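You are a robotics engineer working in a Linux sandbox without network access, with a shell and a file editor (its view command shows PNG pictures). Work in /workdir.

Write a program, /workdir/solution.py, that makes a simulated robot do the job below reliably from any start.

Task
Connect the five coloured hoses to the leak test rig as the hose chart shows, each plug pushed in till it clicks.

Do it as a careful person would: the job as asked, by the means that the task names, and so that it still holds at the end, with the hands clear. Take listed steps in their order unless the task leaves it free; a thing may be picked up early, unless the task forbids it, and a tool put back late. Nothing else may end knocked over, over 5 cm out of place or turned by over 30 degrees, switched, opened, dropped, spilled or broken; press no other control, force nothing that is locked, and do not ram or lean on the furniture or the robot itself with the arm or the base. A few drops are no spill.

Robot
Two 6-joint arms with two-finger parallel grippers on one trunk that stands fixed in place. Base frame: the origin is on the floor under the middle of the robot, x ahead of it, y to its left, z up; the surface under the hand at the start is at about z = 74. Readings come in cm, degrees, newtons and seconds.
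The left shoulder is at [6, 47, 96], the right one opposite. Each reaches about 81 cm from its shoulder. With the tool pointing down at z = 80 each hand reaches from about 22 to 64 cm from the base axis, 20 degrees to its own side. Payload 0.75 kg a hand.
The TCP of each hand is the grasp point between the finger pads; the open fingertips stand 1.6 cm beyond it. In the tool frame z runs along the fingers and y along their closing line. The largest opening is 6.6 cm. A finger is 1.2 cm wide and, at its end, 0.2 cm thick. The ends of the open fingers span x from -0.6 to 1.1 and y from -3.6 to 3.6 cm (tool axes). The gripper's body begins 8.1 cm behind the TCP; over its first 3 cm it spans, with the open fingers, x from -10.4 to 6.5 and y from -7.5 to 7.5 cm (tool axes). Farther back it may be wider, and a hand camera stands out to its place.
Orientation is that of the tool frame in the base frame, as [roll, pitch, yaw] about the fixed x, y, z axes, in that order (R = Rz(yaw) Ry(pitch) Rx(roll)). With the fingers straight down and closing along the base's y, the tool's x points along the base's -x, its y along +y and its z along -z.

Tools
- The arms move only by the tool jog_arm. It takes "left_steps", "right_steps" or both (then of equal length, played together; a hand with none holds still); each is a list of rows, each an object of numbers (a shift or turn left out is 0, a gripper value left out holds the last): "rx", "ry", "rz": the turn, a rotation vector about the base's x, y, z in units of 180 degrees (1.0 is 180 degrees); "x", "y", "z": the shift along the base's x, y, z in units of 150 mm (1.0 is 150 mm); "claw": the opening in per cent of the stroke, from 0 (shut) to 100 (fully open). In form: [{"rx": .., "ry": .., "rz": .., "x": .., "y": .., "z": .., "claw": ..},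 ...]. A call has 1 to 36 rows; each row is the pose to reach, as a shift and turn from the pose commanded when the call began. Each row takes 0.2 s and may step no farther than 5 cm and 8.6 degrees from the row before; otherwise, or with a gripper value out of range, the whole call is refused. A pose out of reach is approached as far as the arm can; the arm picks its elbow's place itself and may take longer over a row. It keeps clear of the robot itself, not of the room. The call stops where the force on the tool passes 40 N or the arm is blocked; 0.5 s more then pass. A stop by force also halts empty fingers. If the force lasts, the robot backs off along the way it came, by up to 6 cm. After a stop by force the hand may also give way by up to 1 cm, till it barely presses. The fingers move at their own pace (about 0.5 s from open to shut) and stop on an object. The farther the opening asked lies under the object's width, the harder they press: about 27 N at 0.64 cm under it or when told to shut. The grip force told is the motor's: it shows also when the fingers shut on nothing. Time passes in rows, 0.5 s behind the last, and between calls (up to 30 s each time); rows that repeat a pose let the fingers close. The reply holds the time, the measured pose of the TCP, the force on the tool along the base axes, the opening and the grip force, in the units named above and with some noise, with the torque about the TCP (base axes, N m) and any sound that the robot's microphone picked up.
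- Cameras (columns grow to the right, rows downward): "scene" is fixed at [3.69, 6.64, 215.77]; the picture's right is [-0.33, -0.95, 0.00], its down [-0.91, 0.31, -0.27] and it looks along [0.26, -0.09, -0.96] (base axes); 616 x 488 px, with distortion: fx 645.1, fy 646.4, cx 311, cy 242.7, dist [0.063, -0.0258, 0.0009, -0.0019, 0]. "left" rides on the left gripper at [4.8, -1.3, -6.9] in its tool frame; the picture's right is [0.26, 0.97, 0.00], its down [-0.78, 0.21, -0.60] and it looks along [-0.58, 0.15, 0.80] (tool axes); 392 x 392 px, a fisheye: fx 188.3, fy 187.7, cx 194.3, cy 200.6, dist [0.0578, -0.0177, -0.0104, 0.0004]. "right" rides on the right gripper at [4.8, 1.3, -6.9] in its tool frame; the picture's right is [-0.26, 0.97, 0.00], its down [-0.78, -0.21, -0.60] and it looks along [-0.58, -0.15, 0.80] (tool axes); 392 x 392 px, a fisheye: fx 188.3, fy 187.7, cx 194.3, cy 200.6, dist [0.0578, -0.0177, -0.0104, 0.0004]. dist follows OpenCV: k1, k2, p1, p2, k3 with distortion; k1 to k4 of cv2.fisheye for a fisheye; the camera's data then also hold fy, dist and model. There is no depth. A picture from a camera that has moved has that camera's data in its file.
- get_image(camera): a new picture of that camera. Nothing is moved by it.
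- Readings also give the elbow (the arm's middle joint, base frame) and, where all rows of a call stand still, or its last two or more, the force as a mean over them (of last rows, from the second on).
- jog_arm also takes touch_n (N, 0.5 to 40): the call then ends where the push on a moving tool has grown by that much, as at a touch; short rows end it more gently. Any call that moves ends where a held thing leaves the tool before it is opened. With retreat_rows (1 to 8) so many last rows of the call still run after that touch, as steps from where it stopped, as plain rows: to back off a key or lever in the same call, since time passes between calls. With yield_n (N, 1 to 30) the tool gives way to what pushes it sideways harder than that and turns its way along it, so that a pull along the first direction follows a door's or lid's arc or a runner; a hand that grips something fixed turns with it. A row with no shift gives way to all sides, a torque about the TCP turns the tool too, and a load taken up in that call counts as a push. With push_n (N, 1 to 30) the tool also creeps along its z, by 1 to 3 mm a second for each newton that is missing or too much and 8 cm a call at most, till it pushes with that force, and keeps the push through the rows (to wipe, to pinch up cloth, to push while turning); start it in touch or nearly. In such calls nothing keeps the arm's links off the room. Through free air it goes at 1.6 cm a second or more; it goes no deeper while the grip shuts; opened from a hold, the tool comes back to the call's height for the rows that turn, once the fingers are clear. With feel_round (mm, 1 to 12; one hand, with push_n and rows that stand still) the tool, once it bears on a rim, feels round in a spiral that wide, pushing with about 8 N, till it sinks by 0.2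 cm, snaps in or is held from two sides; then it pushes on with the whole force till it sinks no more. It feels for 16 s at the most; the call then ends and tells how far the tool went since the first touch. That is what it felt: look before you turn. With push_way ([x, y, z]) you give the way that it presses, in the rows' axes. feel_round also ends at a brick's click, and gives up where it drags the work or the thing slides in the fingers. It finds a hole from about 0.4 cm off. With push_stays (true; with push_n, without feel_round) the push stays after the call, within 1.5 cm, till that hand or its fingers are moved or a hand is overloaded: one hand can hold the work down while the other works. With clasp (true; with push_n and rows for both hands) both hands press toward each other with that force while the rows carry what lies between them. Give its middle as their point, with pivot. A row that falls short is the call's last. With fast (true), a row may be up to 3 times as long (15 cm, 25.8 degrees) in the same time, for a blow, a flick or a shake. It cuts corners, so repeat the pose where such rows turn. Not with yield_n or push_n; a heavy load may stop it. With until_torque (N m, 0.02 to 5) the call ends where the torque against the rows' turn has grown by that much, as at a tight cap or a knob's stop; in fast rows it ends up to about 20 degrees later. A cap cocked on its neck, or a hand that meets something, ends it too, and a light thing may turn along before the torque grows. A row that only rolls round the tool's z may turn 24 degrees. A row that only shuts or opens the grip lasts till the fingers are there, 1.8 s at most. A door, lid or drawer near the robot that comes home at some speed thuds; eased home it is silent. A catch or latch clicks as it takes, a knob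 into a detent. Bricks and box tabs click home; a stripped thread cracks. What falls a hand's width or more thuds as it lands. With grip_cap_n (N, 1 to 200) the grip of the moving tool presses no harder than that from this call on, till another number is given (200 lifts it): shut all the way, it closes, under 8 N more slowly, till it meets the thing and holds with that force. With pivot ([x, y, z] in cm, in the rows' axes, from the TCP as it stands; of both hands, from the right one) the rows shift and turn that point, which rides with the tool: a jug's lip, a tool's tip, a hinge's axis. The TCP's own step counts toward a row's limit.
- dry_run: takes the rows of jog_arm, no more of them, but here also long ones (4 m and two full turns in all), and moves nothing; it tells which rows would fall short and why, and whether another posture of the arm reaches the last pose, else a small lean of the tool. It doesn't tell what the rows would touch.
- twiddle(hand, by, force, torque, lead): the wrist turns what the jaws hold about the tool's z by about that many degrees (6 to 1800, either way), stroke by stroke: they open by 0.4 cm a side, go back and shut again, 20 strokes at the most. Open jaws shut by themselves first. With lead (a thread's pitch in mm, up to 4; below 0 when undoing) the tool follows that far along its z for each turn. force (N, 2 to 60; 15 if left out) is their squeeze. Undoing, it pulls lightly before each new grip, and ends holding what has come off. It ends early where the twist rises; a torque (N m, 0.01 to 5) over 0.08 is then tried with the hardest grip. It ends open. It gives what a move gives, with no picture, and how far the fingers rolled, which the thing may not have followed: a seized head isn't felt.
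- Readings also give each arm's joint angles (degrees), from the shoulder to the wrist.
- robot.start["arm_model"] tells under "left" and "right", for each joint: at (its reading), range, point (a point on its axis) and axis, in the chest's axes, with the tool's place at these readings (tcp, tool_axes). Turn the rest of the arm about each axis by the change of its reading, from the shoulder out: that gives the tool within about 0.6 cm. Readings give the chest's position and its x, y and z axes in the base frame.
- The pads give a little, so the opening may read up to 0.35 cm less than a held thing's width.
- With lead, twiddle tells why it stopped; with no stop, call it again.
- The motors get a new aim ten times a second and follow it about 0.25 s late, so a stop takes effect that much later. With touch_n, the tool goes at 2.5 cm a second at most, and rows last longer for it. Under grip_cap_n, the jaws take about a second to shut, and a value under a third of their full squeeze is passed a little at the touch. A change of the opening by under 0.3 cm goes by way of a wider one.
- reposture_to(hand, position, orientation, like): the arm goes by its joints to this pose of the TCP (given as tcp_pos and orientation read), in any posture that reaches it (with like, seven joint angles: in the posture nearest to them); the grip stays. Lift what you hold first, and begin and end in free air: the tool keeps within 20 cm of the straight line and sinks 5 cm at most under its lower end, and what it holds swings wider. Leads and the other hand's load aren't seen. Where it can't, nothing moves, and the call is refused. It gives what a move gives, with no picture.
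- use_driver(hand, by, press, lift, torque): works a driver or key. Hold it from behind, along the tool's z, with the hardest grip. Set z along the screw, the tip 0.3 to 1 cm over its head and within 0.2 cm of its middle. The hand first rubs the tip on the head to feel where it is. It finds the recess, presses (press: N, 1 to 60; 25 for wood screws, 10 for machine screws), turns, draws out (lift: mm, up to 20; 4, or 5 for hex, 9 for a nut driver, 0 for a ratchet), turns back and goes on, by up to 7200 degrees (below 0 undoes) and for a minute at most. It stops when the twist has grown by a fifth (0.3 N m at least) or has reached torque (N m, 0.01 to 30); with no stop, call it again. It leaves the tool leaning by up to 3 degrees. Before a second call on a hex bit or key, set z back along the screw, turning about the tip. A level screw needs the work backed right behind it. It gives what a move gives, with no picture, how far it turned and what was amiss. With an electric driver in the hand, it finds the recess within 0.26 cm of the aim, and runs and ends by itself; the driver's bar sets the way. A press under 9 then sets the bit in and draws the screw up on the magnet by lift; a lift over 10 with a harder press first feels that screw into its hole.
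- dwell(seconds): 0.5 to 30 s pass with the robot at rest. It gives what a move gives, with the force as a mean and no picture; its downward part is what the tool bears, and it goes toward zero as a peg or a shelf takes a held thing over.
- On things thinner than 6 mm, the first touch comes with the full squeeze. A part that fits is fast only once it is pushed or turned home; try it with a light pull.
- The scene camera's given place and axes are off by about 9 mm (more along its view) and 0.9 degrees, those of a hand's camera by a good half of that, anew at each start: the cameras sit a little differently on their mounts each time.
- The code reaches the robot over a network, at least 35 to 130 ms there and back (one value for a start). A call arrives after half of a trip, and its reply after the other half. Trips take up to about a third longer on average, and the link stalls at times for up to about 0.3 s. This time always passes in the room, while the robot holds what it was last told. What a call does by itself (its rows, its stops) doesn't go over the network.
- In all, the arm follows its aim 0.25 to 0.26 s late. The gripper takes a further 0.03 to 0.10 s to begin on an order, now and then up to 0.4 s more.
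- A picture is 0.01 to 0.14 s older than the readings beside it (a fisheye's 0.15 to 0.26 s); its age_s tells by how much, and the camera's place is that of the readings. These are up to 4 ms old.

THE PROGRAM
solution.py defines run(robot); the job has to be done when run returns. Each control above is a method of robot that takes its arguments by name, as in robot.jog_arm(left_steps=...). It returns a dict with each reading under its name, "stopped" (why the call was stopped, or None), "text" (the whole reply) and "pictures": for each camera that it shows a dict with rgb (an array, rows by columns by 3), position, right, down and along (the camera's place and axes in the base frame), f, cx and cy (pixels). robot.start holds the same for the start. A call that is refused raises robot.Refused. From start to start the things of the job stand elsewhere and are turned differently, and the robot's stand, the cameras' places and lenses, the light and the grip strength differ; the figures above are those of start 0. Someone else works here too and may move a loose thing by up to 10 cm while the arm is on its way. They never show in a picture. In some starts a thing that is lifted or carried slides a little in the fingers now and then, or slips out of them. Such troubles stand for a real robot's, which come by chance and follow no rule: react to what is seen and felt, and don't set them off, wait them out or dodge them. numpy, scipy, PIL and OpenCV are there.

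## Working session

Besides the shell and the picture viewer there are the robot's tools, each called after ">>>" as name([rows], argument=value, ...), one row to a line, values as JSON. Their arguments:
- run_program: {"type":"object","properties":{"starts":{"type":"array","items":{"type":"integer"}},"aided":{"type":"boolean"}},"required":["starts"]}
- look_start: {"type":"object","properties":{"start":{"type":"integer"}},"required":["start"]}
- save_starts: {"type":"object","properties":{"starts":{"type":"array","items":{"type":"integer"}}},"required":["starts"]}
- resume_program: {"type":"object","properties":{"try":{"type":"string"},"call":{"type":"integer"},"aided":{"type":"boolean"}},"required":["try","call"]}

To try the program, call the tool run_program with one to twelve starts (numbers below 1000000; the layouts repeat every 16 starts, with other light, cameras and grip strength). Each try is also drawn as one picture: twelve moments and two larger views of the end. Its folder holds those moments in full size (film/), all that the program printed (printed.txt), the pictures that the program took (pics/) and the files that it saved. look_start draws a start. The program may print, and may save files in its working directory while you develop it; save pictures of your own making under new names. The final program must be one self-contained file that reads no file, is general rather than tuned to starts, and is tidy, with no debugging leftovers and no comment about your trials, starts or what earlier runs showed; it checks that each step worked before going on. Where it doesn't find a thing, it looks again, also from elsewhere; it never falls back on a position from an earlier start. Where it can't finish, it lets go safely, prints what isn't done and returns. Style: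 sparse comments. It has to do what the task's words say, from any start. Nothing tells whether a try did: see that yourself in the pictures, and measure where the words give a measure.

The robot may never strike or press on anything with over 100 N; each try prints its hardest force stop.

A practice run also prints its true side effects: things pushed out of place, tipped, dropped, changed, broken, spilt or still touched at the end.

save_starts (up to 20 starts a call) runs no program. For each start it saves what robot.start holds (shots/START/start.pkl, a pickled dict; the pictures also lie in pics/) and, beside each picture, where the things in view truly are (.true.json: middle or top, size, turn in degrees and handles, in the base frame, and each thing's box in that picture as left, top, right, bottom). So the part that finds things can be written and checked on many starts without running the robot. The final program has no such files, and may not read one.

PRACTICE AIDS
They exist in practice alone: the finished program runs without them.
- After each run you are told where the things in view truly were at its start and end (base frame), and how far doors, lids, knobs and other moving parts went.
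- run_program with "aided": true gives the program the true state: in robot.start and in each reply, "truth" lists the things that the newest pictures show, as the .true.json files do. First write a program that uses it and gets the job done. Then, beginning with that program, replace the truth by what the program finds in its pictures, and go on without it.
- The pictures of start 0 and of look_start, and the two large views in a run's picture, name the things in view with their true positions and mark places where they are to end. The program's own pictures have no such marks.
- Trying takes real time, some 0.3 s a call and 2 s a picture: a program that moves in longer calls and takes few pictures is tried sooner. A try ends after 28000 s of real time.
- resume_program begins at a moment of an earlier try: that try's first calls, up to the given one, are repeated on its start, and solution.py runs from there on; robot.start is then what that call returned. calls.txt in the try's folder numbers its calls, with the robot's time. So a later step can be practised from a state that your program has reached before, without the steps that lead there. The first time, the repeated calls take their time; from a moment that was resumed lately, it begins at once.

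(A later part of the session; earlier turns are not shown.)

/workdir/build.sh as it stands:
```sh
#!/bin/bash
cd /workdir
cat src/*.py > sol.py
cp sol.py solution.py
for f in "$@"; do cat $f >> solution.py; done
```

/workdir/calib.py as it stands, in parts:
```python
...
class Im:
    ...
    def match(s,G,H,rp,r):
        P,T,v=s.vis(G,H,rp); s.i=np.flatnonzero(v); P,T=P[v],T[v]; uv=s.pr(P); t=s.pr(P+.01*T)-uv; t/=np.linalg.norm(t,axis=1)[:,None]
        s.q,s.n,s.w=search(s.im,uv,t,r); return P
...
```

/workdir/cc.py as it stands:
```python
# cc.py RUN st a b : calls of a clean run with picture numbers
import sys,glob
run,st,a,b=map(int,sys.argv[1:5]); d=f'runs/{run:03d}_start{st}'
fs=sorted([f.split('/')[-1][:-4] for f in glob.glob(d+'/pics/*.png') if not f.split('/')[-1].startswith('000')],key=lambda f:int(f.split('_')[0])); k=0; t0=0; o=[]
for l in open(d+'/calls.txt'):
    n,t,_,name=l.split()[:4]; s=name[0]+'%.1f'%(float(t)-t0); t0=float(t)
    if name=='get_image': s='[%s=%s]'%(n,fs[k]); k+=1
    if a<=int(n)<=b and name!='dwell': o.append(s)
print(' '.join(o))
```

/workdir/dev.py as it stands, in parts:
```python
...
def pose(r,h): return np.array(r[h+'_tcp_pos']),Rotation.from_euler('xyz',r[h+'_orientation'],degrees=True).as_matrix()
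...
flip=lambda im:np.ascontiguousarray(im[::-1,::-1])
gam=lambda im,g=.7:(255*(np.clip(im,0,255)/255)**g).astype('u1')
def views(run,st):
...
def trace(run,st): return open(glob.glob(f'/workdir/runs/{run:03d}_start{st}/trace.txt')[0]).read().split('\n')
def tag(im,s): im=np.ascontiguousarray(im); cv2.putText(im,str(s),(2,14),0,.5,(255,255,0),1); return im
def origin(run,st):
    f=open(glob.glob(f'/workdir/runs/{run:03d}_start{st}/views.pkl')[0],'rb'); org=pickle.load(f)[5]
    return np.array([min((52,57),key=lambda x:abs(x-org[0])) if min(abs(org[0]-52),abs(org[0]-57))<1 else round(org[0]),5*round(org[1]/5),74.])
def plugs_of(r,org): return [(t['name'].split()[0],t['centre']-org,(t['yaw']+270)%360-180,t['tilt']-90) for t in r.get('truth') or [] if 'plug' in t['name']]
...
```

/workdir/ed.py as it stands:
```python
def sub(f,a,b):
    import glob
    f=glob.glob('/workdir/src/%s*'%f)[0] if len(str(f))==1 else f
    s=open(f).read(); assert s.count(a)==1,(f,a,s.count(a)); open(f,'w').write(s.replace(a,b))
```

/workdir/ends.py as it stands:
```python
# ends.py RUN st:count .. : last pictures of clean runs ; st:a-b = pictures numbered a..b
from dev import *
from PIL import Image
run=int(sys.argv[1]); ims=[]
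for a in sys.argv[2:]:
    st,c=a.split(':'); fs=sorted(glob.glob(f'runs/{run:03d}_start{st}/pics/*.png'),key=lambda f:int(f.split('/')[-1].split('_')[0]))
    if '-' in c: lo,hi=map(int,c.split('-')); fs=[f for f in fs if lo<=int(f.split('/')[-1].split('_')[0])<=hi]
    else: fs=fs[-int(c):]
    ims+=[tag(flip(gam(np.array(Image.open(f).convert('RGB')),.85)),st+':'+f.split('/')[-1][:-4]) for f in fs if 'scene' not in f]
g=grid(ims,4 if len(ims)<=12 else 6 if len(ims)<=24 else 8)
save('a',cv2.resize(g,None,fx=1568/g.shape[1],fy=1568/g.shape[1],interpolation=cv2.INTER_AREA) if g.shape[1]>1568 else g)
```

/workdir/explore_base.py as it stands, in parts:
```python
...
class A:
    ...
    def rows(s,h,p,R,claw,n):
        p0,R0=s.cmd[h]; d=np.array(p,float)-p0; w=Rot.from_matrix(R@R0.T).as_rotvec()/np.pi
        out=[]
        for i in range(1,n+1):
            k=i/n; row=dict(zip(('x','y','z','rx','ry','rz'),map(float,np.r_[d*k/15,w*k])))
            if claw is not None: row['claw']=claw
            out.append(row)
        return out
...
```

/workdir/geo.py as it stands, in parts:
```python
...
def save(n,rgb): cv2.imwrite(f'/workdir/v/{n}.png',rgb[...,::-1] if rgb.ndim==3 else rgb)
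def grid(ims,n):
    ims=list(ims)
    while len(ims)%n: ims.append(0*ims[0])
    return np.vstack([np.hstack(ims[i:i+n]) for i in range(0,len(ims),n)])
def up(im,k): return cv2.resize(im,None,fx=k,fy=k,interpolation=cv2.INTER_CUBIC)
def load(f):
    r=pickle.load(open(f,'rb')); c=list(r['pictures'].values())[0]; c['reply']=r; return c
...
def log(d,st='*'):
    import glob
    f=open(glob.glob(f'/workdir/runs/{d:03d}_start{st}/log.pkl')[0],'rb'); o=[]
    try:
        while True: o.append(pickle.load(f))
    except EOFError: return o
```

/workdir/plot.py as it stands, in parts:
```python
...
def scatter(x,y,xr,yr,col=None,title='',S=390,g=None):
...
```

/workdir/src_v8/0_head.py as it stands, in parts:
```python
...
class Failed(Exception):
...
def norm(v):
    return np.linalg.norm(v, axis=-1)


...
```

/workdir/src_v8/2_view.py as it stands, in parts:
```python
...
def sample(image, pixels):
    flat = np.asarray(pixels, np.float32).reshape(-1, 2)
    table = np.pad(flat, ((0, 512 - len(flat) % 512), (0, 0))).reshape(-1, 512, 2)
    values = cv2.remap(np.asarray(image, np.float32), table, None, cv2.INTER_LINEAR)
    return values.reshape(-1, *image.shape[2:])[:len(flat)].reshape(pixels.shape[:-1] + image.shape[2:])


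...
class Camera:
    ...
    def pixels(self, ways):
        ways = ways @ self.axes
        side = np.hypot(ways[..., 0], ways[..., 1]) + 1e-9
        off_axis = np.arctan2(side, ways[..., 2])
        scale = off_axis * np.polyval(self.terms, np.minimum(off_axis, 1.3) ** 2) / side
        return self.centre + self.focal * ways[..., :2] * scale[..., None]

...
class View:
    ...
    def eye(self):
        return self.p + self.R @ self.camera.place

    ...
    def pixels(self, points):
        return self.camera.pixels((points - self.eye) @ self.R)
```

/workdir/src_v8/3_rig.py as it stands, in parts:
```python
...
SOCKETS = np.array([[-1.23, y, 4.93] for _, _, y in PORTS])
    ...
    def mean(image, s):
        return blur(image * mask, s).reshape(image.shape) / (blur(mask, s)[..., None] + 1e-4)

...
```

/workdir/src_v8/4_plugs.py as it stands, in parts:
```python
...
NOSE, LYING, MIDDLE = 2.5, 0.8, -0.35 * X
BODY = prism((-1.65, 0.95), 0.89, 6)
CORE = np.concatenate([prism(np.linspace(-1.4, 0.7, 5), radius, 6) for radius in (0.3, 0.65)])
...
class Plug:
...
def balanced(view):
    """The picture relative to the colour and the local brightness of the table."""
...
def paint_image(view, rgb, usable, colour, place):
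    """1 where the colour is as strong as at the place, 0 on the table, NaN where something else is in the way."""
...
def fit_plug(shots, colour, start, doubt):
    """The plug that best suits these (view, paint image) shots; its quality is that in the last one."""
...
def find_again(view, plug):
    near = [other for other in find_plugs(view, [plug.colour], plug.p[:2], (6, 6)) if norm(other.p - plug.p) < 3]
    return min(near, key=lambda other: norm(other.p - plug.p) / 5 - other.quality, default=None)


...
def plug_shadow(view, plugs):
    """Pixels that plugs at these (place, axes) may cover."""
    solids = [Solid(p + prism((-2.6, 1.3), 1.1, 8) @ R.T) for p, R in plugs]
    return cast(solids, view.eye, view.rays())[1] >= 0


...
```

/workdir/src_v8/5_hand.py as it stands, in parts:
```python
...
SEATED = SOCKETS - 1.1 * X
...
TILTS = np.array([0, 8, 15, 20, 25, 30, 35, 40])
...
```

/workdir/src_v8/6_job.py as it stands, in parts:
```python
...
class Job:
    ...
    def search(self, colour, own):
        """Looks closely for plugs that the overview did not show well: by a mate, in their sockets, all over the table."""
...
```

View /workdir/v/a.png

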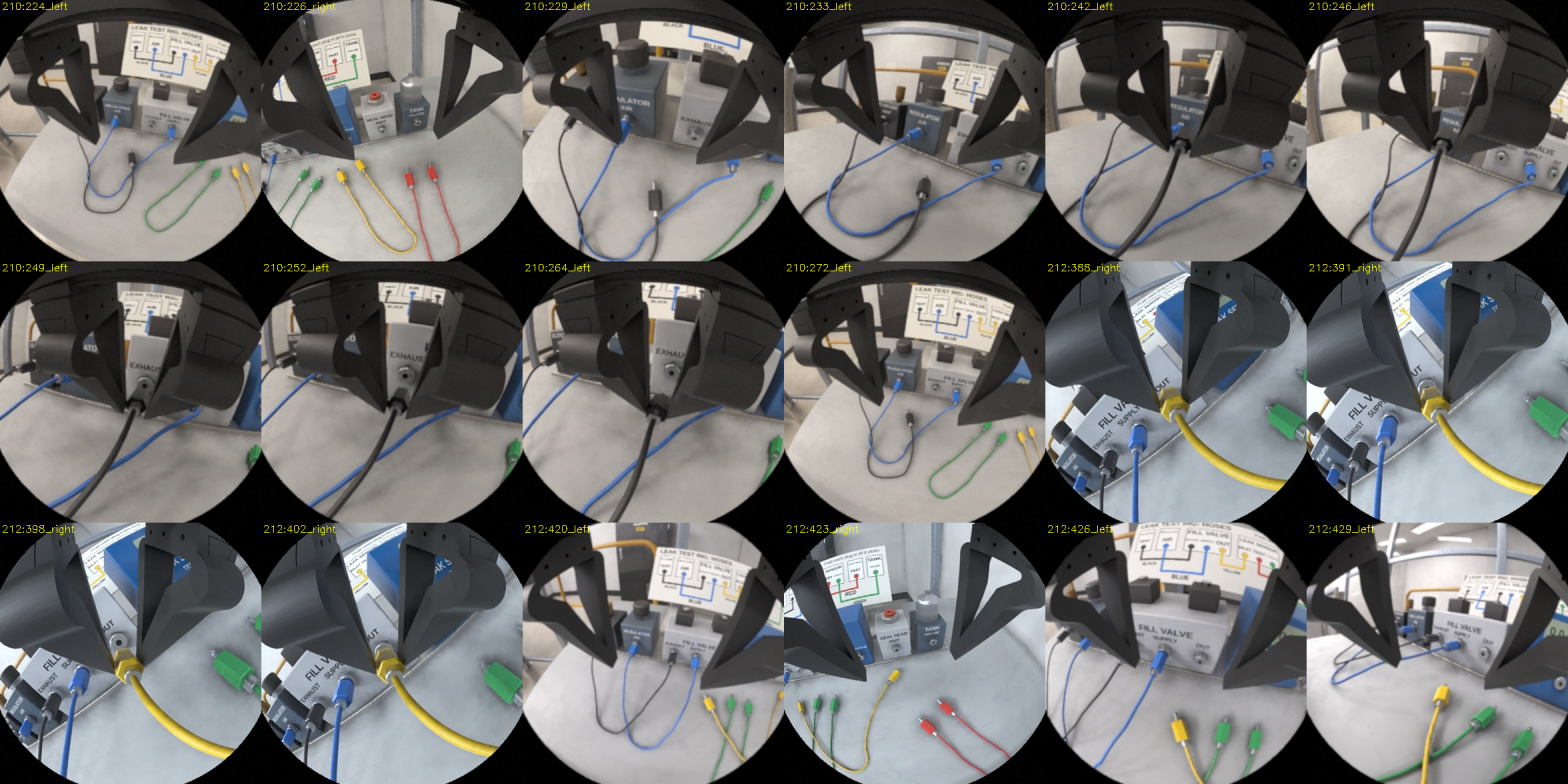

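```bash
cd /workdir && cat > t56.py <<'EOF'
from dev import *
import re
A=[]
for run in (14,15,18,19):
  for d in sorted(glob.glob(f'runs/0{run}_start*')):
    st=int(d.split('start')[1]); L=log(run,st); org=origin(run,st); port=None
    f=open(d+'/views.pkl','rb'); VP={}
    while True:
        try: n,h,p,R,m,o,place,args=pickle.load(f); VP[n]=h,p,R
        except EOFError: break
    for l in trace(run,st):
        m=re.match(r'\s*(\d+)\s+(.*)',l)
        if not m: continue
        n,t=int(m[1]),m[2]
        if t.startswith('> insert'): port=int(t[-2]); col=t.split(',')[1].strip(); k=0
        if t.startswith('> press_home'): port=None
        if t.startswith('< fit_held'): fh=np.array(re.findall(r'-?\d+\.\d*',t),float)
        if t.startswith('> push'): n0=n; contact=np.array(re.search(r'\[(.*?)\]',t)[1].split(),float)
        if t.startswith('< push') and port is not None:
            nv=max(x for x in VP if x<n0); h,vp,vR=VP[nv]; ok='True' in t
            def tr(i): return min(plugs_of(L[i][2],org),key=lambda q:norm(q[1]-SEATED[port]))
            a=tr(n0); e=tr(n-1); e2=tr(n); p0=pose(L[nv-1][2],h)[0]; est=lambda i:vp+pose(L[i][2],h)[0]-p0-contact
            c=SOCKETS[port]-NOSE*X
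            A.append(dict(run=run,st=st,n=n0,h=h[0],port=port,k=k,ok=ok,stages=n-1-n0,a=np.r_[a[1]-c,a[2:4]],e=np.r_[e[1]-c,e[2:4]],e2=np.r_[e2[1]-c,e2[2:4]],g=est(n-1),g2=est(n),fh=fh,op=L[n0][2][h+'_opening'],op2=L[n][2][h+'_opening'],R=vR,stop=[bool(L[i][2].get('stopped')) for i in (n-1,n+1)]))
            k+=1
pickle.dump(A,open('PU.pkl','wb'))
print(len(A),sum(a['ok'] for a in A)); print('stages ok',np.bincount([a['stages'] for a in A if a['ok']]),'fail',np.bincount([a['stages'] for a in A if not a['ok']]))
for a in A:
    if not a['ok'] and a['stages']>3: print(a['run'],a['st'],a['n'],a['h'],a['port'],a['k'],a['stages'],'a',a['a'].round(1),'e',a['e'].round(1),'g',a['g'].round(1),a['g2'].round(1),a['fh'].round(1),a['op'],a['op2'],np.int_(a['stop']))
EOF
python t56.py | sed 's/  */ /g'
```

```text
545 468
stages ok [ 0 0 0 22 288 118 34 6] fail [ 0 0 61 7 0 0 4 5]
14 98 140 l 2 0 6 a [ 0. -0.2 -0.6 3. -6. ] e [ 1.2 -0.2 -1. 8. -13. ] g [ 1.1 -0.2 -0.3] [ 1.1 -0.2 -0.3] [-0.9 -0.1 1. 3.3] 1.48 1.48 [1 0]
14 98 154 l 2 1 6 a [ 0. -0.1 -0.7 3. -6. ] e [ 1.2 -0.3 -0.9 6. -13. ] g [ 1. -0.1 -0.1] [ 1. -0.1 -0.1] [-0.6 -0. 1. 2.4] 1.48 1.48 [1 0]
18 130 195 l 0 0 7 a [-1.4 -0.4 0.9 0. 6. ] e [ 1.2 0. 1. -3. 24. ] g [ 2.7 0.3 -0. ] [ 2.8 0.2 -0.1] [-1.2 0.1 2.9 2.5] 1.73 1.7 [0 0]
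18 131 191 l 0 0 7 a [-0.1 0.1 -0.5 -7. -5. ] e [ 1.2 0.1 -0.9 -13. -16. ] g [ 1.5 -0.1 -0.2] [ 1.4 -0.1 -0.2] [-0.9 0. 1.3 2.5] 1.49 1.49 [1 0]
18 131 213 l 0 1 7 a [-0.2 0.1 -0.4 -7. -8. ] e [ 1.2 0.5 -0.7 -13. -16. ] g [ 1.5 0.2 -0.1] [ 1.5 0.2 -0.1] [-0.4 0. 1.2 2.8] 1.49 1.49 [0 0]
18 135 185 l 0 0 7 a [-0.9 0.1 0.4 1. -3. ] e [ 1.2 0. 0.3 0. -7. ] g [ 1.7 -0.1 -0. ] [ 1.7 -0.1 0. ] [-1.1 -0. 2. 2.9] 1.7 1.7 [0 1]
19 149 693 l 0 1 6 a [-1.1 0. 0.5 2. -3. ] e [0. 0.1 0.2 3. 0. ] g [ 1.2 -0. -0.1] [ 1.2 -0. -0.1] [-1.5 -0. 2.2 3. ] 1.68 1.48 [1 0]
19 152 218 r 5 0 6 a [-0.6 -0.2 0.2 -1. -2. ] e [ 1. -0.1 0.2 1. -3. ] g [ 1.3 0. -0. ] [ 1.3 0. -0. ] [-0.2 -0. 1.4 3.7] 1.69 1.69 [1 0]
19 159 337 l 0 0 7 a [-0.7 0.2 0.3 5. -5. ] e [ 1.1 0. 0.4 4. -7. ] g [ 1.4 -0.1 -0.1] [ 1.5 -0.1 -0.1] [-1.3 0. 1.7 1.8] 1.62 1.46 [0 0]
```

```bash
cd /workdir && cat > t57.py <<'EOF'
from dev import *
from plot import *
A=pickle.load(open('PU.pkl','rb'))
for name,f in (('black',lambda a:a['port'] in (0,2)),('other',lambda a:a['port'] not in (0,2))):
  for flat in (0,1):
    B=[a for a in A if f(a) and (a['op']<1.57)==flat]; e=np.array([a['a'] for a in B])
    print(name,'flats' if flat else 'corners',len(B),'ok',sum(a['ok'] for a in B),np.median(e,0),e.std(0))
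ims=[]
for f in (lambda a:a['port'] in (0,2),lambda a:a['port'] not in (0,2)):
    B=[a for a in A if f(a)]; e=np.array([a['a'] for a in B])+np.random.rand(len(B),5)*.1-.05; fh=np.array([a['fh'] for a in B]); c=np.array([1-a['ok']+(not a['ok'] and a['stages']>3) for a in B])
    ims+=[scatter(fh[:,0],fh[:,2],(-1.8,.8),(0,3.2),c,'held x,z',390,(.5,.5)),scatter(fh[:,3],e[:,2],(1.5,7),(-1,1),c,'q, dz',390,(1,.25)),scatter(e[:,0],e[:,2],(-1.6,.4),(-1,1),c,'dx,dz',390,(.5,.25)),scatter(fh[:,2],e[:,2],(0,3.2),(-1,1),c,'held z,dz',390,(.5,.25))]
save('a',grid(ims,4))
EOF
python t57.py; cat plot.py
```

```text
black corners 89 ok 77 [-0.37  0.1   0.17  1.    0.  ] [0.22 0.12 0.17 1.08 1.71]
black flats 24 ok 16 [-0.42  0.    0.17  0.   -1.  ] [ 0.21  0.11  0.32 25.28  2.34]
other corners 348 ok 312 [-0.37  0.    0.07  0.   -1.  ] [ 0.14  0.11  0.11 19.2   0.76]
other flats 84 ok 63 [-0.37  0.    0.07  0.   -1.  ] [ 0.17  0.12  0.15 19.54  1.27]
import numpy as np, cv2
def scatter(x,y,xr,yr,col=None,title='',S=390,g=None):
    im=np.full((S,S,3),255,'u1'); X=lambda v:int((v-xr[0])/(xr[1]-xr[0])*S); Y=lambda v:int(S-(v-yr[0])/(yr[1]-yr[0])*S)
    gx,gy=g or (.5,.5)
    for v in np.arange(np.ceil(xr[0]/gx)*gx,xr[1],gx): cv2.line(im,(X(v),0),(X(v),S),(120,)*3 if abs(v)<1e-9 else (225,)*3)
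    for v in np.arange(np.ceil(yr[0]/gy)*gy,yr[1],gy): cv2.line(im,(0,Y(v)),(S,Y(v)),(120,)*3 if abs(v)<1e-9 else (225,)*3)
    P=[(200,0,0),(0,140,0),(0,0,220),(200,140,0),(160,0,180),(0,160,170),(0,0,0),(255,120,160),(120,70,20),(100,220,60),(90,150,255),(130,130,130)]
    for k,(a,b) in enumerate(zip(x,y)):
        if xr[0]<a<xr[1] and yr[0]<b<yr[1]: cv2.circle(im,(X(a),Y(b)),1,P[0 if col is None else int(col[k])%12],-1)
    cv2.putText(im,title,(4,14),0,.5,(0,0,0)); return im
```

View /workdir/v/a.png

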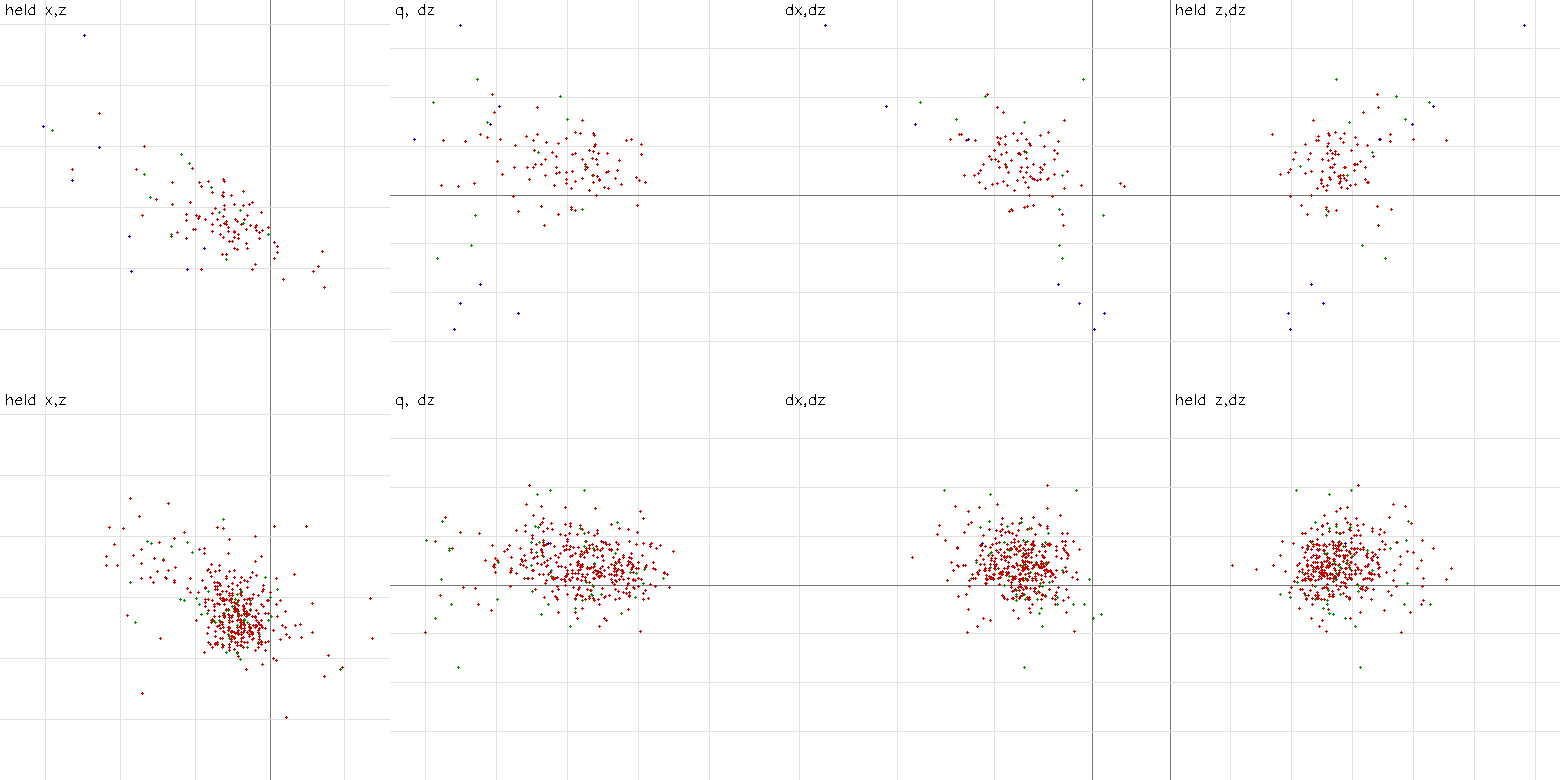

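```bash
cd /workdir && cat > t58.py <<'EOF'
from dev import *
import re
A=pickle.load(open('PU.pkl','rb')); ims=[]; cur=None
for a in A:
    if a['port'] in (0,2) and (a['fh'][3]<3.1 or (not a['ok'] and a['stages']>3)):
        T=[l for l in trace(a['run'],a['st']) if l.strip() and int(l.split()[0])<=a['n']]
        i=max(k for k,l in enumerate(T) if '> pick' in l); g=re.search(r'G\[(.*?)\]',T[i])[1].split(',')
        print(a['run'],a['st'],a['n'],a['k'],a['ok'],'t,along',g[1],g[4],a['op'],a['a'].round(1),[' '.join('%.1f'%float(x) for x in re.findall(r'-?\d+\.\d*',l)) for l in T[i:] if 'fit_held' in l][-4:])
        if cur!=(a['run'],a['st']): cur=a['run'],a['st']; L=log(*cur)
        im=flip(gam(L[a['n']-1][2]['pictures']['left']['rgb'],.7)); ims.append(tag(up(im[165:277,150:262],2),'%d:%d %.1f %.1f'%(a['st'],a['n'],a['a'][0]+.37,a['a'][2]-.1)))
save('a',grid(ims,7))
EOF
python t58.py | sed 's/  */ /g'
```

```text
14 102 140 0 True t,along 30.0 -1.0 1.5 [0.1 0. 0.1 0. 2. ] ['-0.7 -0.0 1.3 2.9', '-0.7 -0.0 1.3 2.5']
14 103 166 0 True t,along 30.0 -0.3 1.69 [-0.5 0.1 0.2 1. -1. ] ['-0.8 -0.1 1.5 2.8', '-0.8 -0.1 1.6 3.0']
14 106 173 0 True t,along 30.0 -1.0 1.7 [-0.2 0. 0.3 3. -1. ] ['-1.3 0.0 1.8 2.5', '-1.3 0.0 1.8 2.6']
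14 108 277 0 False t,along 30.0 -1.0 1.68 [ 0. 0.2 -0.1 1. -2. ] ['-0.7 -0.0 1.5 3.0', '-0.7 -0.1 1.3 2.7']
14 108 287 1 True t,along 30.0 -1.0 1.68 [ 0.1 0.1 0.1 1. -1. ] ['-0.7 -0.0 1.5 3.0', '-0.7 -0.1 1.3 2.7', '-0.6 -0.1 1.4 3.3', '-0.6 -0.1 1.2 2.7']
14 98 140 0 False t,along 30.0 -1.0 1.48 [ 0. -0.2 -0.6 3. -6. ] ['-0.9 -0.1 1.1 2.8', '-0.9 -0.1 1.0 3.3']
14 98 154 1 False t,along 30.0 -1.0 1.48 [ 0. -0.1 -0.7 3. -6. ] ['-0.9 -0.1 1.1 2.8', '-0.9 -0.1 1.0 3.3', '-0.6 0.0 1.4 2.6', '-0.6 -0.0 1.0 2.4']
14 98 197 0 True t,along 35.0 -0.3 1.7 [-0.8 -0.1 0.3 1. -7. ] ['-0.8 0.1 2.0 2.3', '-0.8 0.1 2.0 3.1']
15 125 135 0 False t,along 30.0 -0.3 1.68 [-0.1 0.1 0.6 2. -3. ] ['-0.2 0.0 1.3 3.4', '-0.2 0.0 1.4 2.7']
15 125 145 1 False t,along 30.0 -0.3 1.68 [-0.4 0. 0.4 3. -3. ] ['-0.2 0.0 1.3 3.4', '-0.2 0.0 1.4 2.7', '-0.2 0.0 1.4 2.8', '-0.2 0.0 1.5 2.9']
15 125 155 2 True t,along 30.0 -0.3 1.68 [-0.5 0. 0.5 4. -5. ] ['-0.2 0.0 1.4 2.8', '-0.2 0.0 1.5 2.9', '-0.3 0.0 1.6 3.0', '-0.3 0.0 1.6 3.0']
18 129 240 0 True t,along 30.0 -0.3 1.68 [-0.6 0.2 0.5 1. -1. ] ['-0.6 0.0 1.6 3.5', '-0.7 0.0 1.7 2.9']
18 130 195 0 False t,along 30.0 -1.0 1.73 [-1.4 -0.4 0.9 0. 6. ] ['-1.2 0.1 2.7 2.2', '-1.2 0.1 2.9 2.5']
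18 131 191 0 False t,along 30.0 -1.0 1.49 [-0.1 0.1 -0.5 -7. -5. ] ['-0.9 0.0 1.4 3.0', '-0.9 0.0 1.3 2.5']
18 131 213 1 False t,along 30.0 -1.0 1.49 [-0.2 0.1 -0.4 -7. -8. ] ['-0.7 0.0 1.1 2.3', '-0.4 -0.0 1.1 2.6', '-0.4 0.1 1.2 2.3', '-0.4 0.0 1.2 2.8']
18 132 252 0 True t,along 35.0 -0.3 1.67 [-0.2 0. 0.1 -1. 1. ] ['-0.1 0.0 1.0 3.0', '0.1 0.0 0.9 3.1']
18 132 284 0 True t,along 30.0 -0.3 1.68 [-0.5 0. 0.3 1. 0. ] ['-0.6 0.0 1.5 3.3', '-0.7 -0.0 1.5 2.9']
18 135 185 0 False t,along 30.0 -1.0 1.7 [-0.9 0.1 0.4 1. -3. ] ['-1.1 -0.0 1.9 2.6', '-1.1 -0.0 2.0 2.9']
18 137 193 0 False t,along 30.0 -1.0 1.68 [-0.2 0.2 -0.3 2. 2. ] ['-0.9 0.1 1.9 1.8', '-0.8 0.1 1.8 2.2']
18 137 203 1 False t,along 30.0 -1.0 1.65 [-0.2 0.3 -0.2 2. 1. ] ['-0.9 0.1 1.9 1.8', '-0.8 0.1 1.8 2.2', '-0.7 0.1 1.5 1.9', '-0.8 0.1 1.6 2.6']
18 137 213 2 True t,along 30.0 -1.0 1.47 [-0.7 0.1 0.3 3. 0. ] ['-0.7 0.1 1.5 1.9', '-0.8 0.1 1.6 2.6', '-1.1 0.1 2.1 1.9', '-1.1 0.1 2.3 2.3']
18 140 365 0 True t,along 30.0 -1.0 1.67 [-0.1 0. 0.1 1. 1. ] ['-0.7 -0.0 1.3 2.3', '-0.6 -0.0 1.3 2.2']
19 149 682 0 False t,along 30.0 -1.0 1.68 [-0.9 0.4 0.5 1. -7. ] ['-0.7 -0.0 1.5 2.0', '-1.4 -0.0 2.1 2.1']
19 149 693 1 False t,along 30.0 -1.0 1.68 [-1.1 0. 0.5 2. -3. ] ['-0.7 -0.0 1.5 2.0', '-1.4 -0.0 2.1 2.1', '-1.5 -0.0 2.1 3.0', '-1.5 -0.0 2.2 3.0']
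19 151 334 0 True t,along 30.0 -1.0 1.71 [-0.7 0. 0.3 2. -2. ] ['-0.9 -0.0 1.8 2.9', '-0.9 -0.0 1.8 2.8']
19 159 337 0 False t,along 30.0 -0.3 1.62 [-0.7 0.2 0.3 5. -5. ] ['-1.2 -0.0 1.6 1.6', '-1.3 0.0 1.7 1.8']
```

View /workdir/v/a.png

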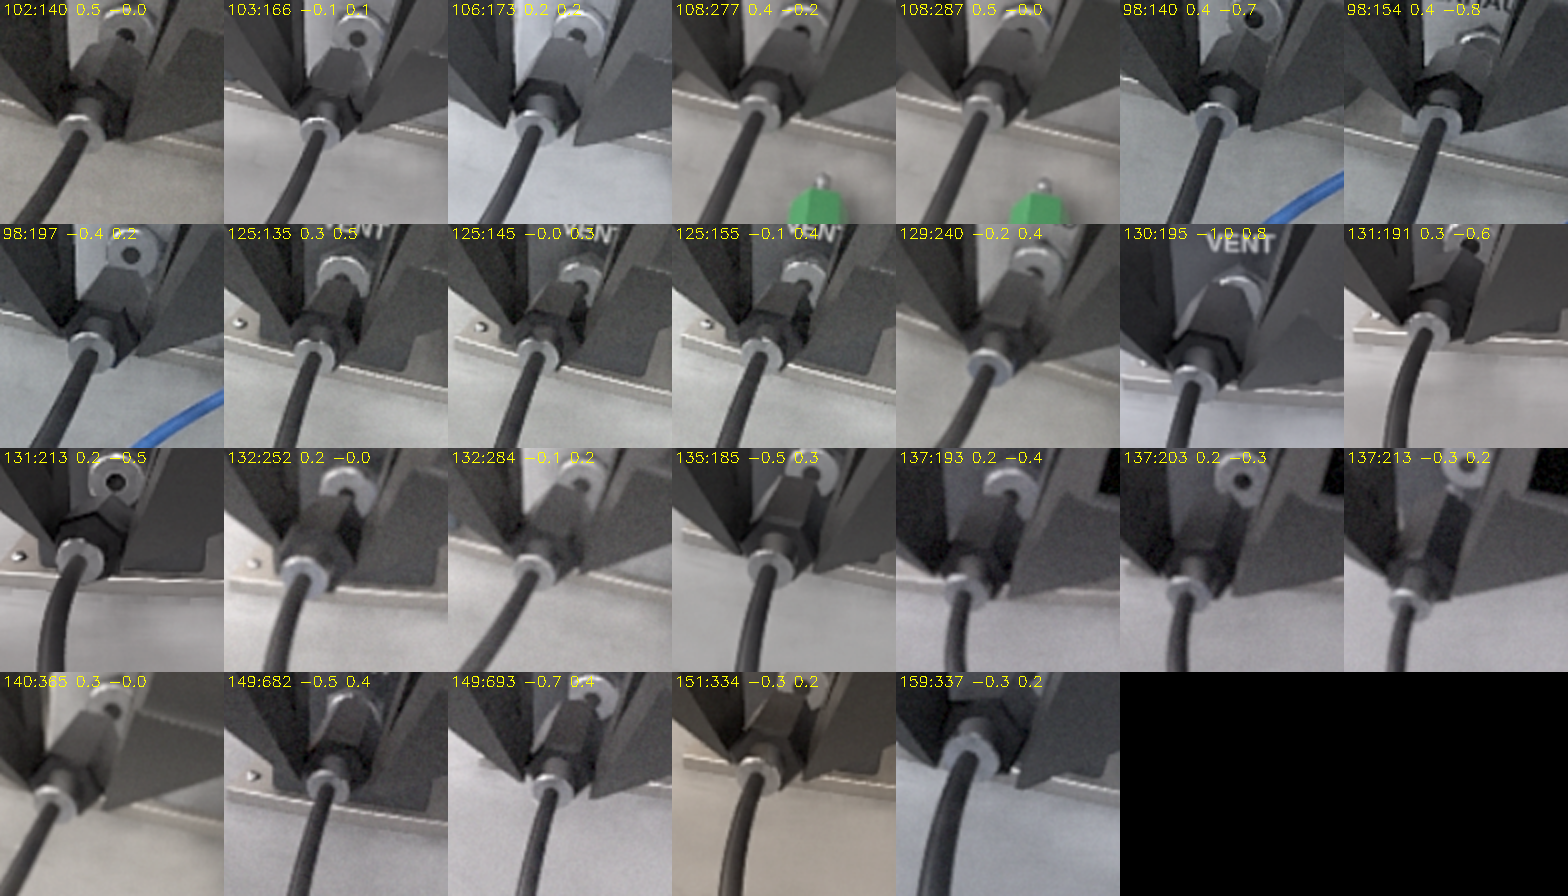

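```bash
cd /workdir && cat > e15.py <<'EOF'
from ed import sub
sub(5,'''            cost += abs(tilt - 29) / 5 + entering[np.searchsorted(TILTS, tilt)]
''','''            cost += abs(tilt - 29) / 5 + entering[np.searchsorted(TILTS, tilt)]
            cost += 4 * (along < -0.5) * (plug.colour == "black")  # its rear would not show against the fingers
''')
EOF
python e15.py; python cc.py 20 215 90 260
```

```text
[90=109_left] [92=111_right] j4.7 [95=115_left] j3.2 [98=118_left] j1.9 j1.4 j1.5 [103=124_left] [105=126_right] j5.0 [108=130_left] j3.7 [111=133_left] j1.9 j1.4 j1.3 [116=139_left] [118=141_right] j4.5 [121=145_left] j2.8 [124=148_left] j3.5 [127=152_left] j2.1 j1.8 j1.4 j0.9 j0.8 j1.0 j1.8 j1.8 j2.0 j1.7 [139=165_left] [141=167_right] j5.0 j2.2 [145=172_left] j3.4 [148=175_left] j2.3 j2.0 j1.8 j1.0 j0.7 j1.0 j2.0 [157=185_left] j3.3 [160=189_left] j2.5 [163=192_left] j2.4 j0.8 j1.0 j1.2 j1.0 j1.2 j1.2 j1.4 j1.5 j1.8 j1.8 [176=206_left] [178=208_right] j4.7 j1.5 [182=213_right] j3.5 [185=216_right] j2.1 j1.8 j1.0 j1.2 j1.0 j0.9 j2.0 j2.2 [195=227_right] j2.5 [198=230_right] j2.3 j0.8 j1.0 j1.2 j1.1 j1.2 j1.0 j1.6 j1.8 j1.8 [210=243_left] [212=245_right] j4.8 [215=249_right] j3.3 [218=252_right] j2.2 j1.8 j1.0 j1.0 j0.7 j1.0 j2.0 j2.4 [228=263_right] j2.2 [231=266_right] j2.3 j0.8 j1.0 j1.2 j1.2 j1.2 j1.0 j1.6 j1.5 [242=278_left] [244=280_right] j4.4 [247=283_right] j3.6 [250=286_right] j2.2 j1.8 j1.0 j0.9 j0.8 j1.0 j2.0 j2.2 [260=297_right]
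```

```bash
cd /workdir && python ends.py 20 215:92-95 215:99-110 215:114-119 215:129-134 215:144-153 215:171-176
```

```text
(no output)
```

View /workdir/v/a.png

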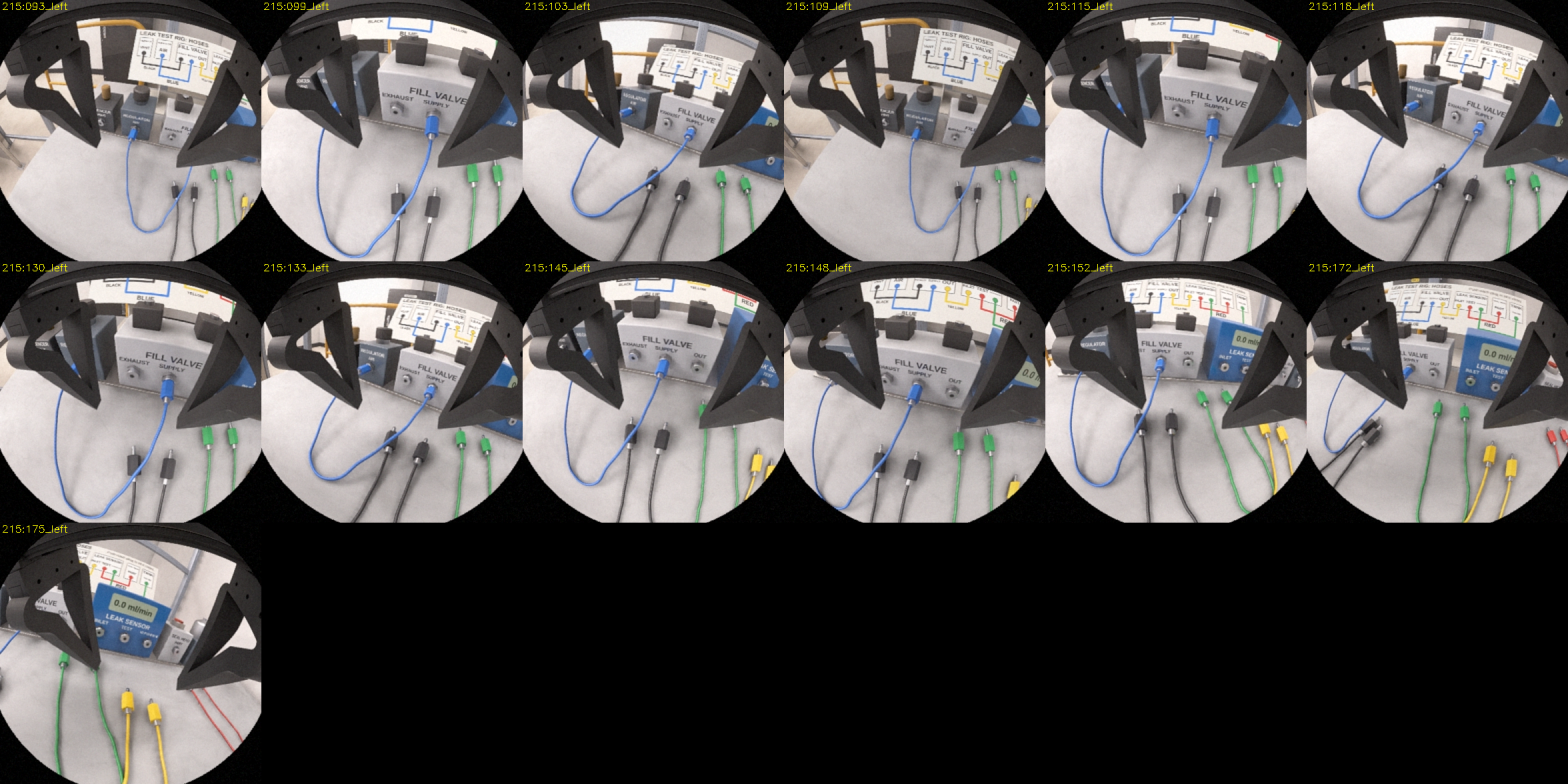

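```bash
cd /workdir && ./build.sh trace.py && cat > t59.py <<'EOF'
# recompute close-look fits of picks -> PC.pkl
from dev import *
import re, multiprocessing as mp
def f(a):
    run,st=a; L,V=views(run,st); O=[]; T=trace(run,st)
    for i,l in enumerate(T):
        m=re.match(r'\s*(\d+)\s+> pick \(\w+, (\w+)\[(.*?)\] h(\S+) p(\S+) r(\S+) q(\S+),',l)
        if not m: continue
        n=int(m[1]); colour=m[2]; plug=Plug(colour,np.r_[np.array(m[3].split(),float),float(m[6]),float(m[5]),float(m[4])],float(m[7]))
        later=[k for k in V if n<k<n+6]
        if not later: continue
        above,view=V[n],V[later[0]]; view.placed='True' in [x for x in T[i:i+3] if 'look' in x][0]
        for v in (above,view): v.usable=v.free&~plug_shadow(v,[(SEATED[k],np.eye(3)) for k in range(10) if any(norm(t[1]-SEATED[k])<.7 for t in v.truth)])
        im=paint_image(view,balanced(view),view.usable,colour,plug.p); core=sample(im,view.pixels(plug.p+CORE@plug.R.T))
        if np.isnan(core).mean()+(core<.3).mean()>.25:
            for v in (above,view): v.rgb=v.rgb.astype('u1'); v.last=None
            O.append((plug,above,view))
    return O
J=[(run,int(d.split('start')[1])) for run in (14,15,18,19) for d in sorted(glob.glob(f'runs/0{run}_start*'))]
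cv2.setNumThreads(1)
with mp.Pool(2) as P: R=sum(P.map(f,J,1),[])
print(len(R)); pickle.dump(R,open('PC.pkl','wb'))
EOF
python t59.py; cat > t60.py <<'EOF'
from dev import *
R=pickle.load(open('PC.pkl','rb')); rows=[]
for plug,above,view in R:
    for v in (above,view): v.rgb=v.rgb.astype('f4')
    colour=plug.colour
    facing_rig = view.placed and view.R[0, 0] < 0.15
    vs, seen = ((above, view), plug) if facing_rig else ([view], find_again(view, plug) or plug)
    shots = [(shot, paint_image(shot, balanced(shot), shot.usable, colour, seen.p)) for shot in vs]
    both = fit_plug(shots, colour, seen.pose, [1, 1, 0.6, 15, 8, 10])
    close = fit_plug(shots[-1:], colour, both.pose, [0.4, 0.4, 0.05, 15, 1, 2])
    tr=[t for t in view.truth+above.truth if t[0]==colour]
    if not tr: continue
    t=min(tr,key=lambda t:norm(t[1]-plug.p)); rgb=balanced(view); px=view.pixels(close.p+CORE@close.R.T); c=sample(rgb,px); core=sample(shots[-1][1],px)
    bare=((c.min(1)>.6)&(np.ptp(c,axis=1)<.15)).mean()
    u,w=view.pixels(close.p).astype(int); pad=np.pad(view.rgb,((40,40),(40,40),(0,0))); im=up(gam(pad[w+12:w+68,u+12:u+68],.8),3)
    for q in view.pixels(close.p+BODY@close.R.T): cv2.circle(im,tuple(int(x) for x in (q-[u-28,w-28]+.5)*3),1,(255,0,255),-1)
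    rows.append((close.quality,view.key,colour,plug.quality,(core<.3).mean(),np.isnan(core).mean(),bare,(plug.p-t[1])@plug.R,(close.p-t[1])@plug.R,tag(flip(im),'%d:%d %.2f'%(*view.key[1:],close.quality))))
rows.sort(key=lambda r:r[0])
for r in rows[:27]: print('%.2f'%r[0],r[1],r[2],np.array(r[3:7]),r[7].round(1),r[8].round(1))
save('a',grid([r[-1] for r in rows[:27]],9))
EOF
python t60.py | sed 's/  */ /g'
```

```text
40
0.01 (19, 149, 175) black [0.42 0.27 0. 0.23] [-0.1 0.8 -0.1] [-0.1 1. -1.4]
0.11 (14, 102, 420) green [0.72 0. 1. 0. ] [ 0.5 -0.3 -0.1] [ 0.5 -0.3 -0.1]
0.13 (15, 113, 151) black [0.5 0.02 0.48 0. ] [-0.1 -0. 0. ] [-0.2 -0. 0.3]
0.17 (19, 149, 215) black [0.47 0.23 0. 0.07] [ 0.1 0.8 -0.1] [ 0. 0.8 -1.4]
0.20 (15, 113, 136) black [0.5 0.02 0.53 0.02] [-0. -0. 0.] [ 0.4 -0.1 0.4]
0.28 (14, 103, 85) black [0.63 0. 0.55 0. ] [ 0. -0. 0.1] [-0. -0. 0.1]
0.29 (19, 159, 447) green [0.66 0.07 0.35 0.03] [ 0. 0. -0.] [ 0.2 0.1 -0.2]
0.33 (14, 111, 124) black [0.79 0. 0.57 0. ] [ 0. -0.1 0.2] [ 0. -0. 0.2]
0.36 (14, 104, 392) green [0.46 0. 0.38 0. ] [-0.3 -0.5 0. ] [-0.3 -0.5 -0.2]
0.36 (19, 149, 191) black [0.44 0.08 0. 0. ] [-0.1 0.8 -0. ] [-0.9 1.2 -0.8]
0.37 (14, 100, 88) black [0.42 0. 0.67 0. ] [ 0. -0. 0.1] [-0. -0. -0.]
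0.41 (15, 112, 88) black [0.46 0.03 0.37 0.02] [ 0.1 -0. 0. ] [ 0.1 -0. -0.1]
0.43 (15, 119, 140) black [0.68 0.03 0.18 0.03] [ 0.1 -0.1 0. ] [ 0. -0. 0.]
0.46 (19, 146, 407) green [0.51 0.03 0.45 0.03] [ 0.1 -0.1 -0. ] [ 0.1 -0. -0.1]
0.48 (18, 134, 526) green [0.6 0.02 0.37 0. ] [ 0.1 -0.1 -0.2] [ 0. 0.1 -0.1]
0.48 (15, 117, 296) green [0.72 0.03 0.25 0. ] [ 0.1 -0. -0. ] [ 0.2 -0. -0.3]
0.49 (14, 100, 130) black [0.41 0. 0.42 0. ] [ 0. -0.1 0.1] [ 0. -0.1 -0.1]
0.51 (14, 102, 906) green [0.67 0.08 0. 0.05] [ 0.5 -0.1 0. ] [ 1. 0.8 -0.2]
0.52 (14, 102, 431) green [0.74 0. 0.4 0. ] [ 0.4 -0.2 -0.1] [ 0.5 1.8 -0. ]
0.53 (19, 145, 422) green [0.73 0.03 0.5 0.03] [ 0. -0. 0.] [ 0.1 0. -0.1]
0.54 (14, 102, 723) green [0.71 0.07 0. 0.05] [ 0.4 -0. 0. ] [-0.1 1.2 0.1]
0.54 (18, 143, 176) black [0.85 0.03 0.3 0.03] [ 0. -0. 0.1] [ 0. -0. -0.]
0.54 (14, 102, 641) green [0.7 0.05 0.02 0.05] [ 0.5 -0. 0. ] [0.1 1.1 0.1]
0.55 (15, 119, 95) black [0.62 0. 0.42 0.02] [0. 0.1 0.1] [ 0. -0.2 0.1]
0.56 (14, 102, 787) green [0.7 0.05 0.02 0.03] [ 0.5 -0.1 0. ] [-0.4 1.5 0. ]
0.56 (15, 120, 291) green [0.39 0.02 0.52 0. ] [ 0.1 -0. -0. ] [ 0.1 0. -0.1]
0.56 (15, 125, 467) green [0.67 0.05 0.2 0.03] [-0. 0. -0.1] [ 0. 0. -0.1]
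```

View /workdir/v/a.png

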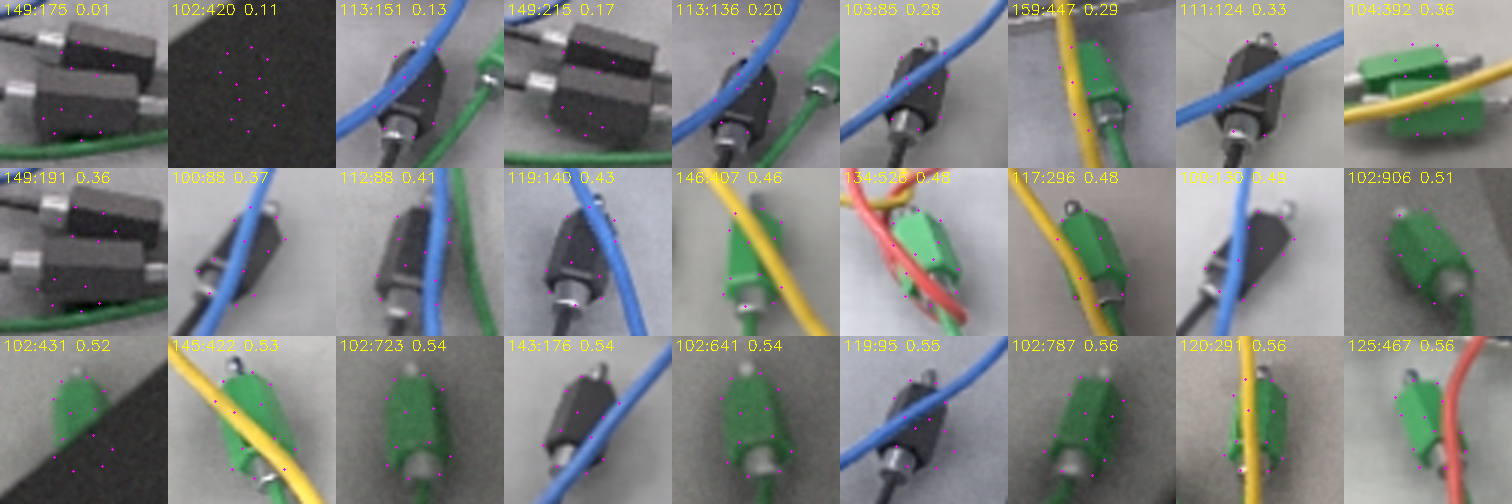

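```bash
cd /workdir && cat > e16.py <<'EOF'
from ed import sub
sub(4,'''def distinct(plugs):''','''def vacant(view, plug):
    """Whether the table shows where the plug, or something that hides it, should."""
    image = paint_image(view, balanced(view), view.usable, plug.colour, plug.p)
    return (sample(image, view.pixels(plug.p + CORE @ plug.R.T)) < 0.3).mean() > 0.2


def distinct(plugs):''')
sub(6,'''        image = paint_image(view, balanced(view), view.usable, plug.colour, plug.p)
        if (sample(image, view.pixels(plug.p + CORE @ plug.R.T)) < 0.3).mean() > 0.2:
''','''        if vacant(view, plug):
''')
sub(6,'''        if close.quality < 0.2:
            self.phantoms.append(plug)
            raise Failed(f"the {colour} plug is no longer there")
''','''        if close.quality < 0.25:
            if vacant(view, plug):
                self.phantoms.append(plug)
                raise Failed(f"the {colour} plug is no longer there")
            close = plug
''')
EOF
python e16.py; ./build.sh trace.py; timeout 500 python mock.py | cut -c1-100
```

```text
overview 10 cpu 3.3 sim 3.8
blue
[-10.12  30.93   0.79  -4.33   0.09  23.65] 3
connect None cpu 27.6 sim 38.4
[-18.43  14.93  12.99] [-17.09 -33.02  21.27]
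connect None cpu 33.3 sim 42.0
plantug (np.float64(0.333333333333335), <sol.Grasp object at 0x7fd4d074d810>, 3.7) cpu 0.5 sim 0.0
[-12.27  35.82   0.79   0.55  -0.21  23.08] [-15.68  34.37   1.66]
tug Failed('the blue hose was not gripped well') cpu 3.6 sim 11.0
check <sol.View object at 0x7fd4cfd118b0> cpu 10.6 sim 27.5
burd True cpu 11.4 sim 3.7
rec None cpu 0.0 sim 3.4
search Failed('a red plug was not found') cpu 67.0 sim 39.7
```

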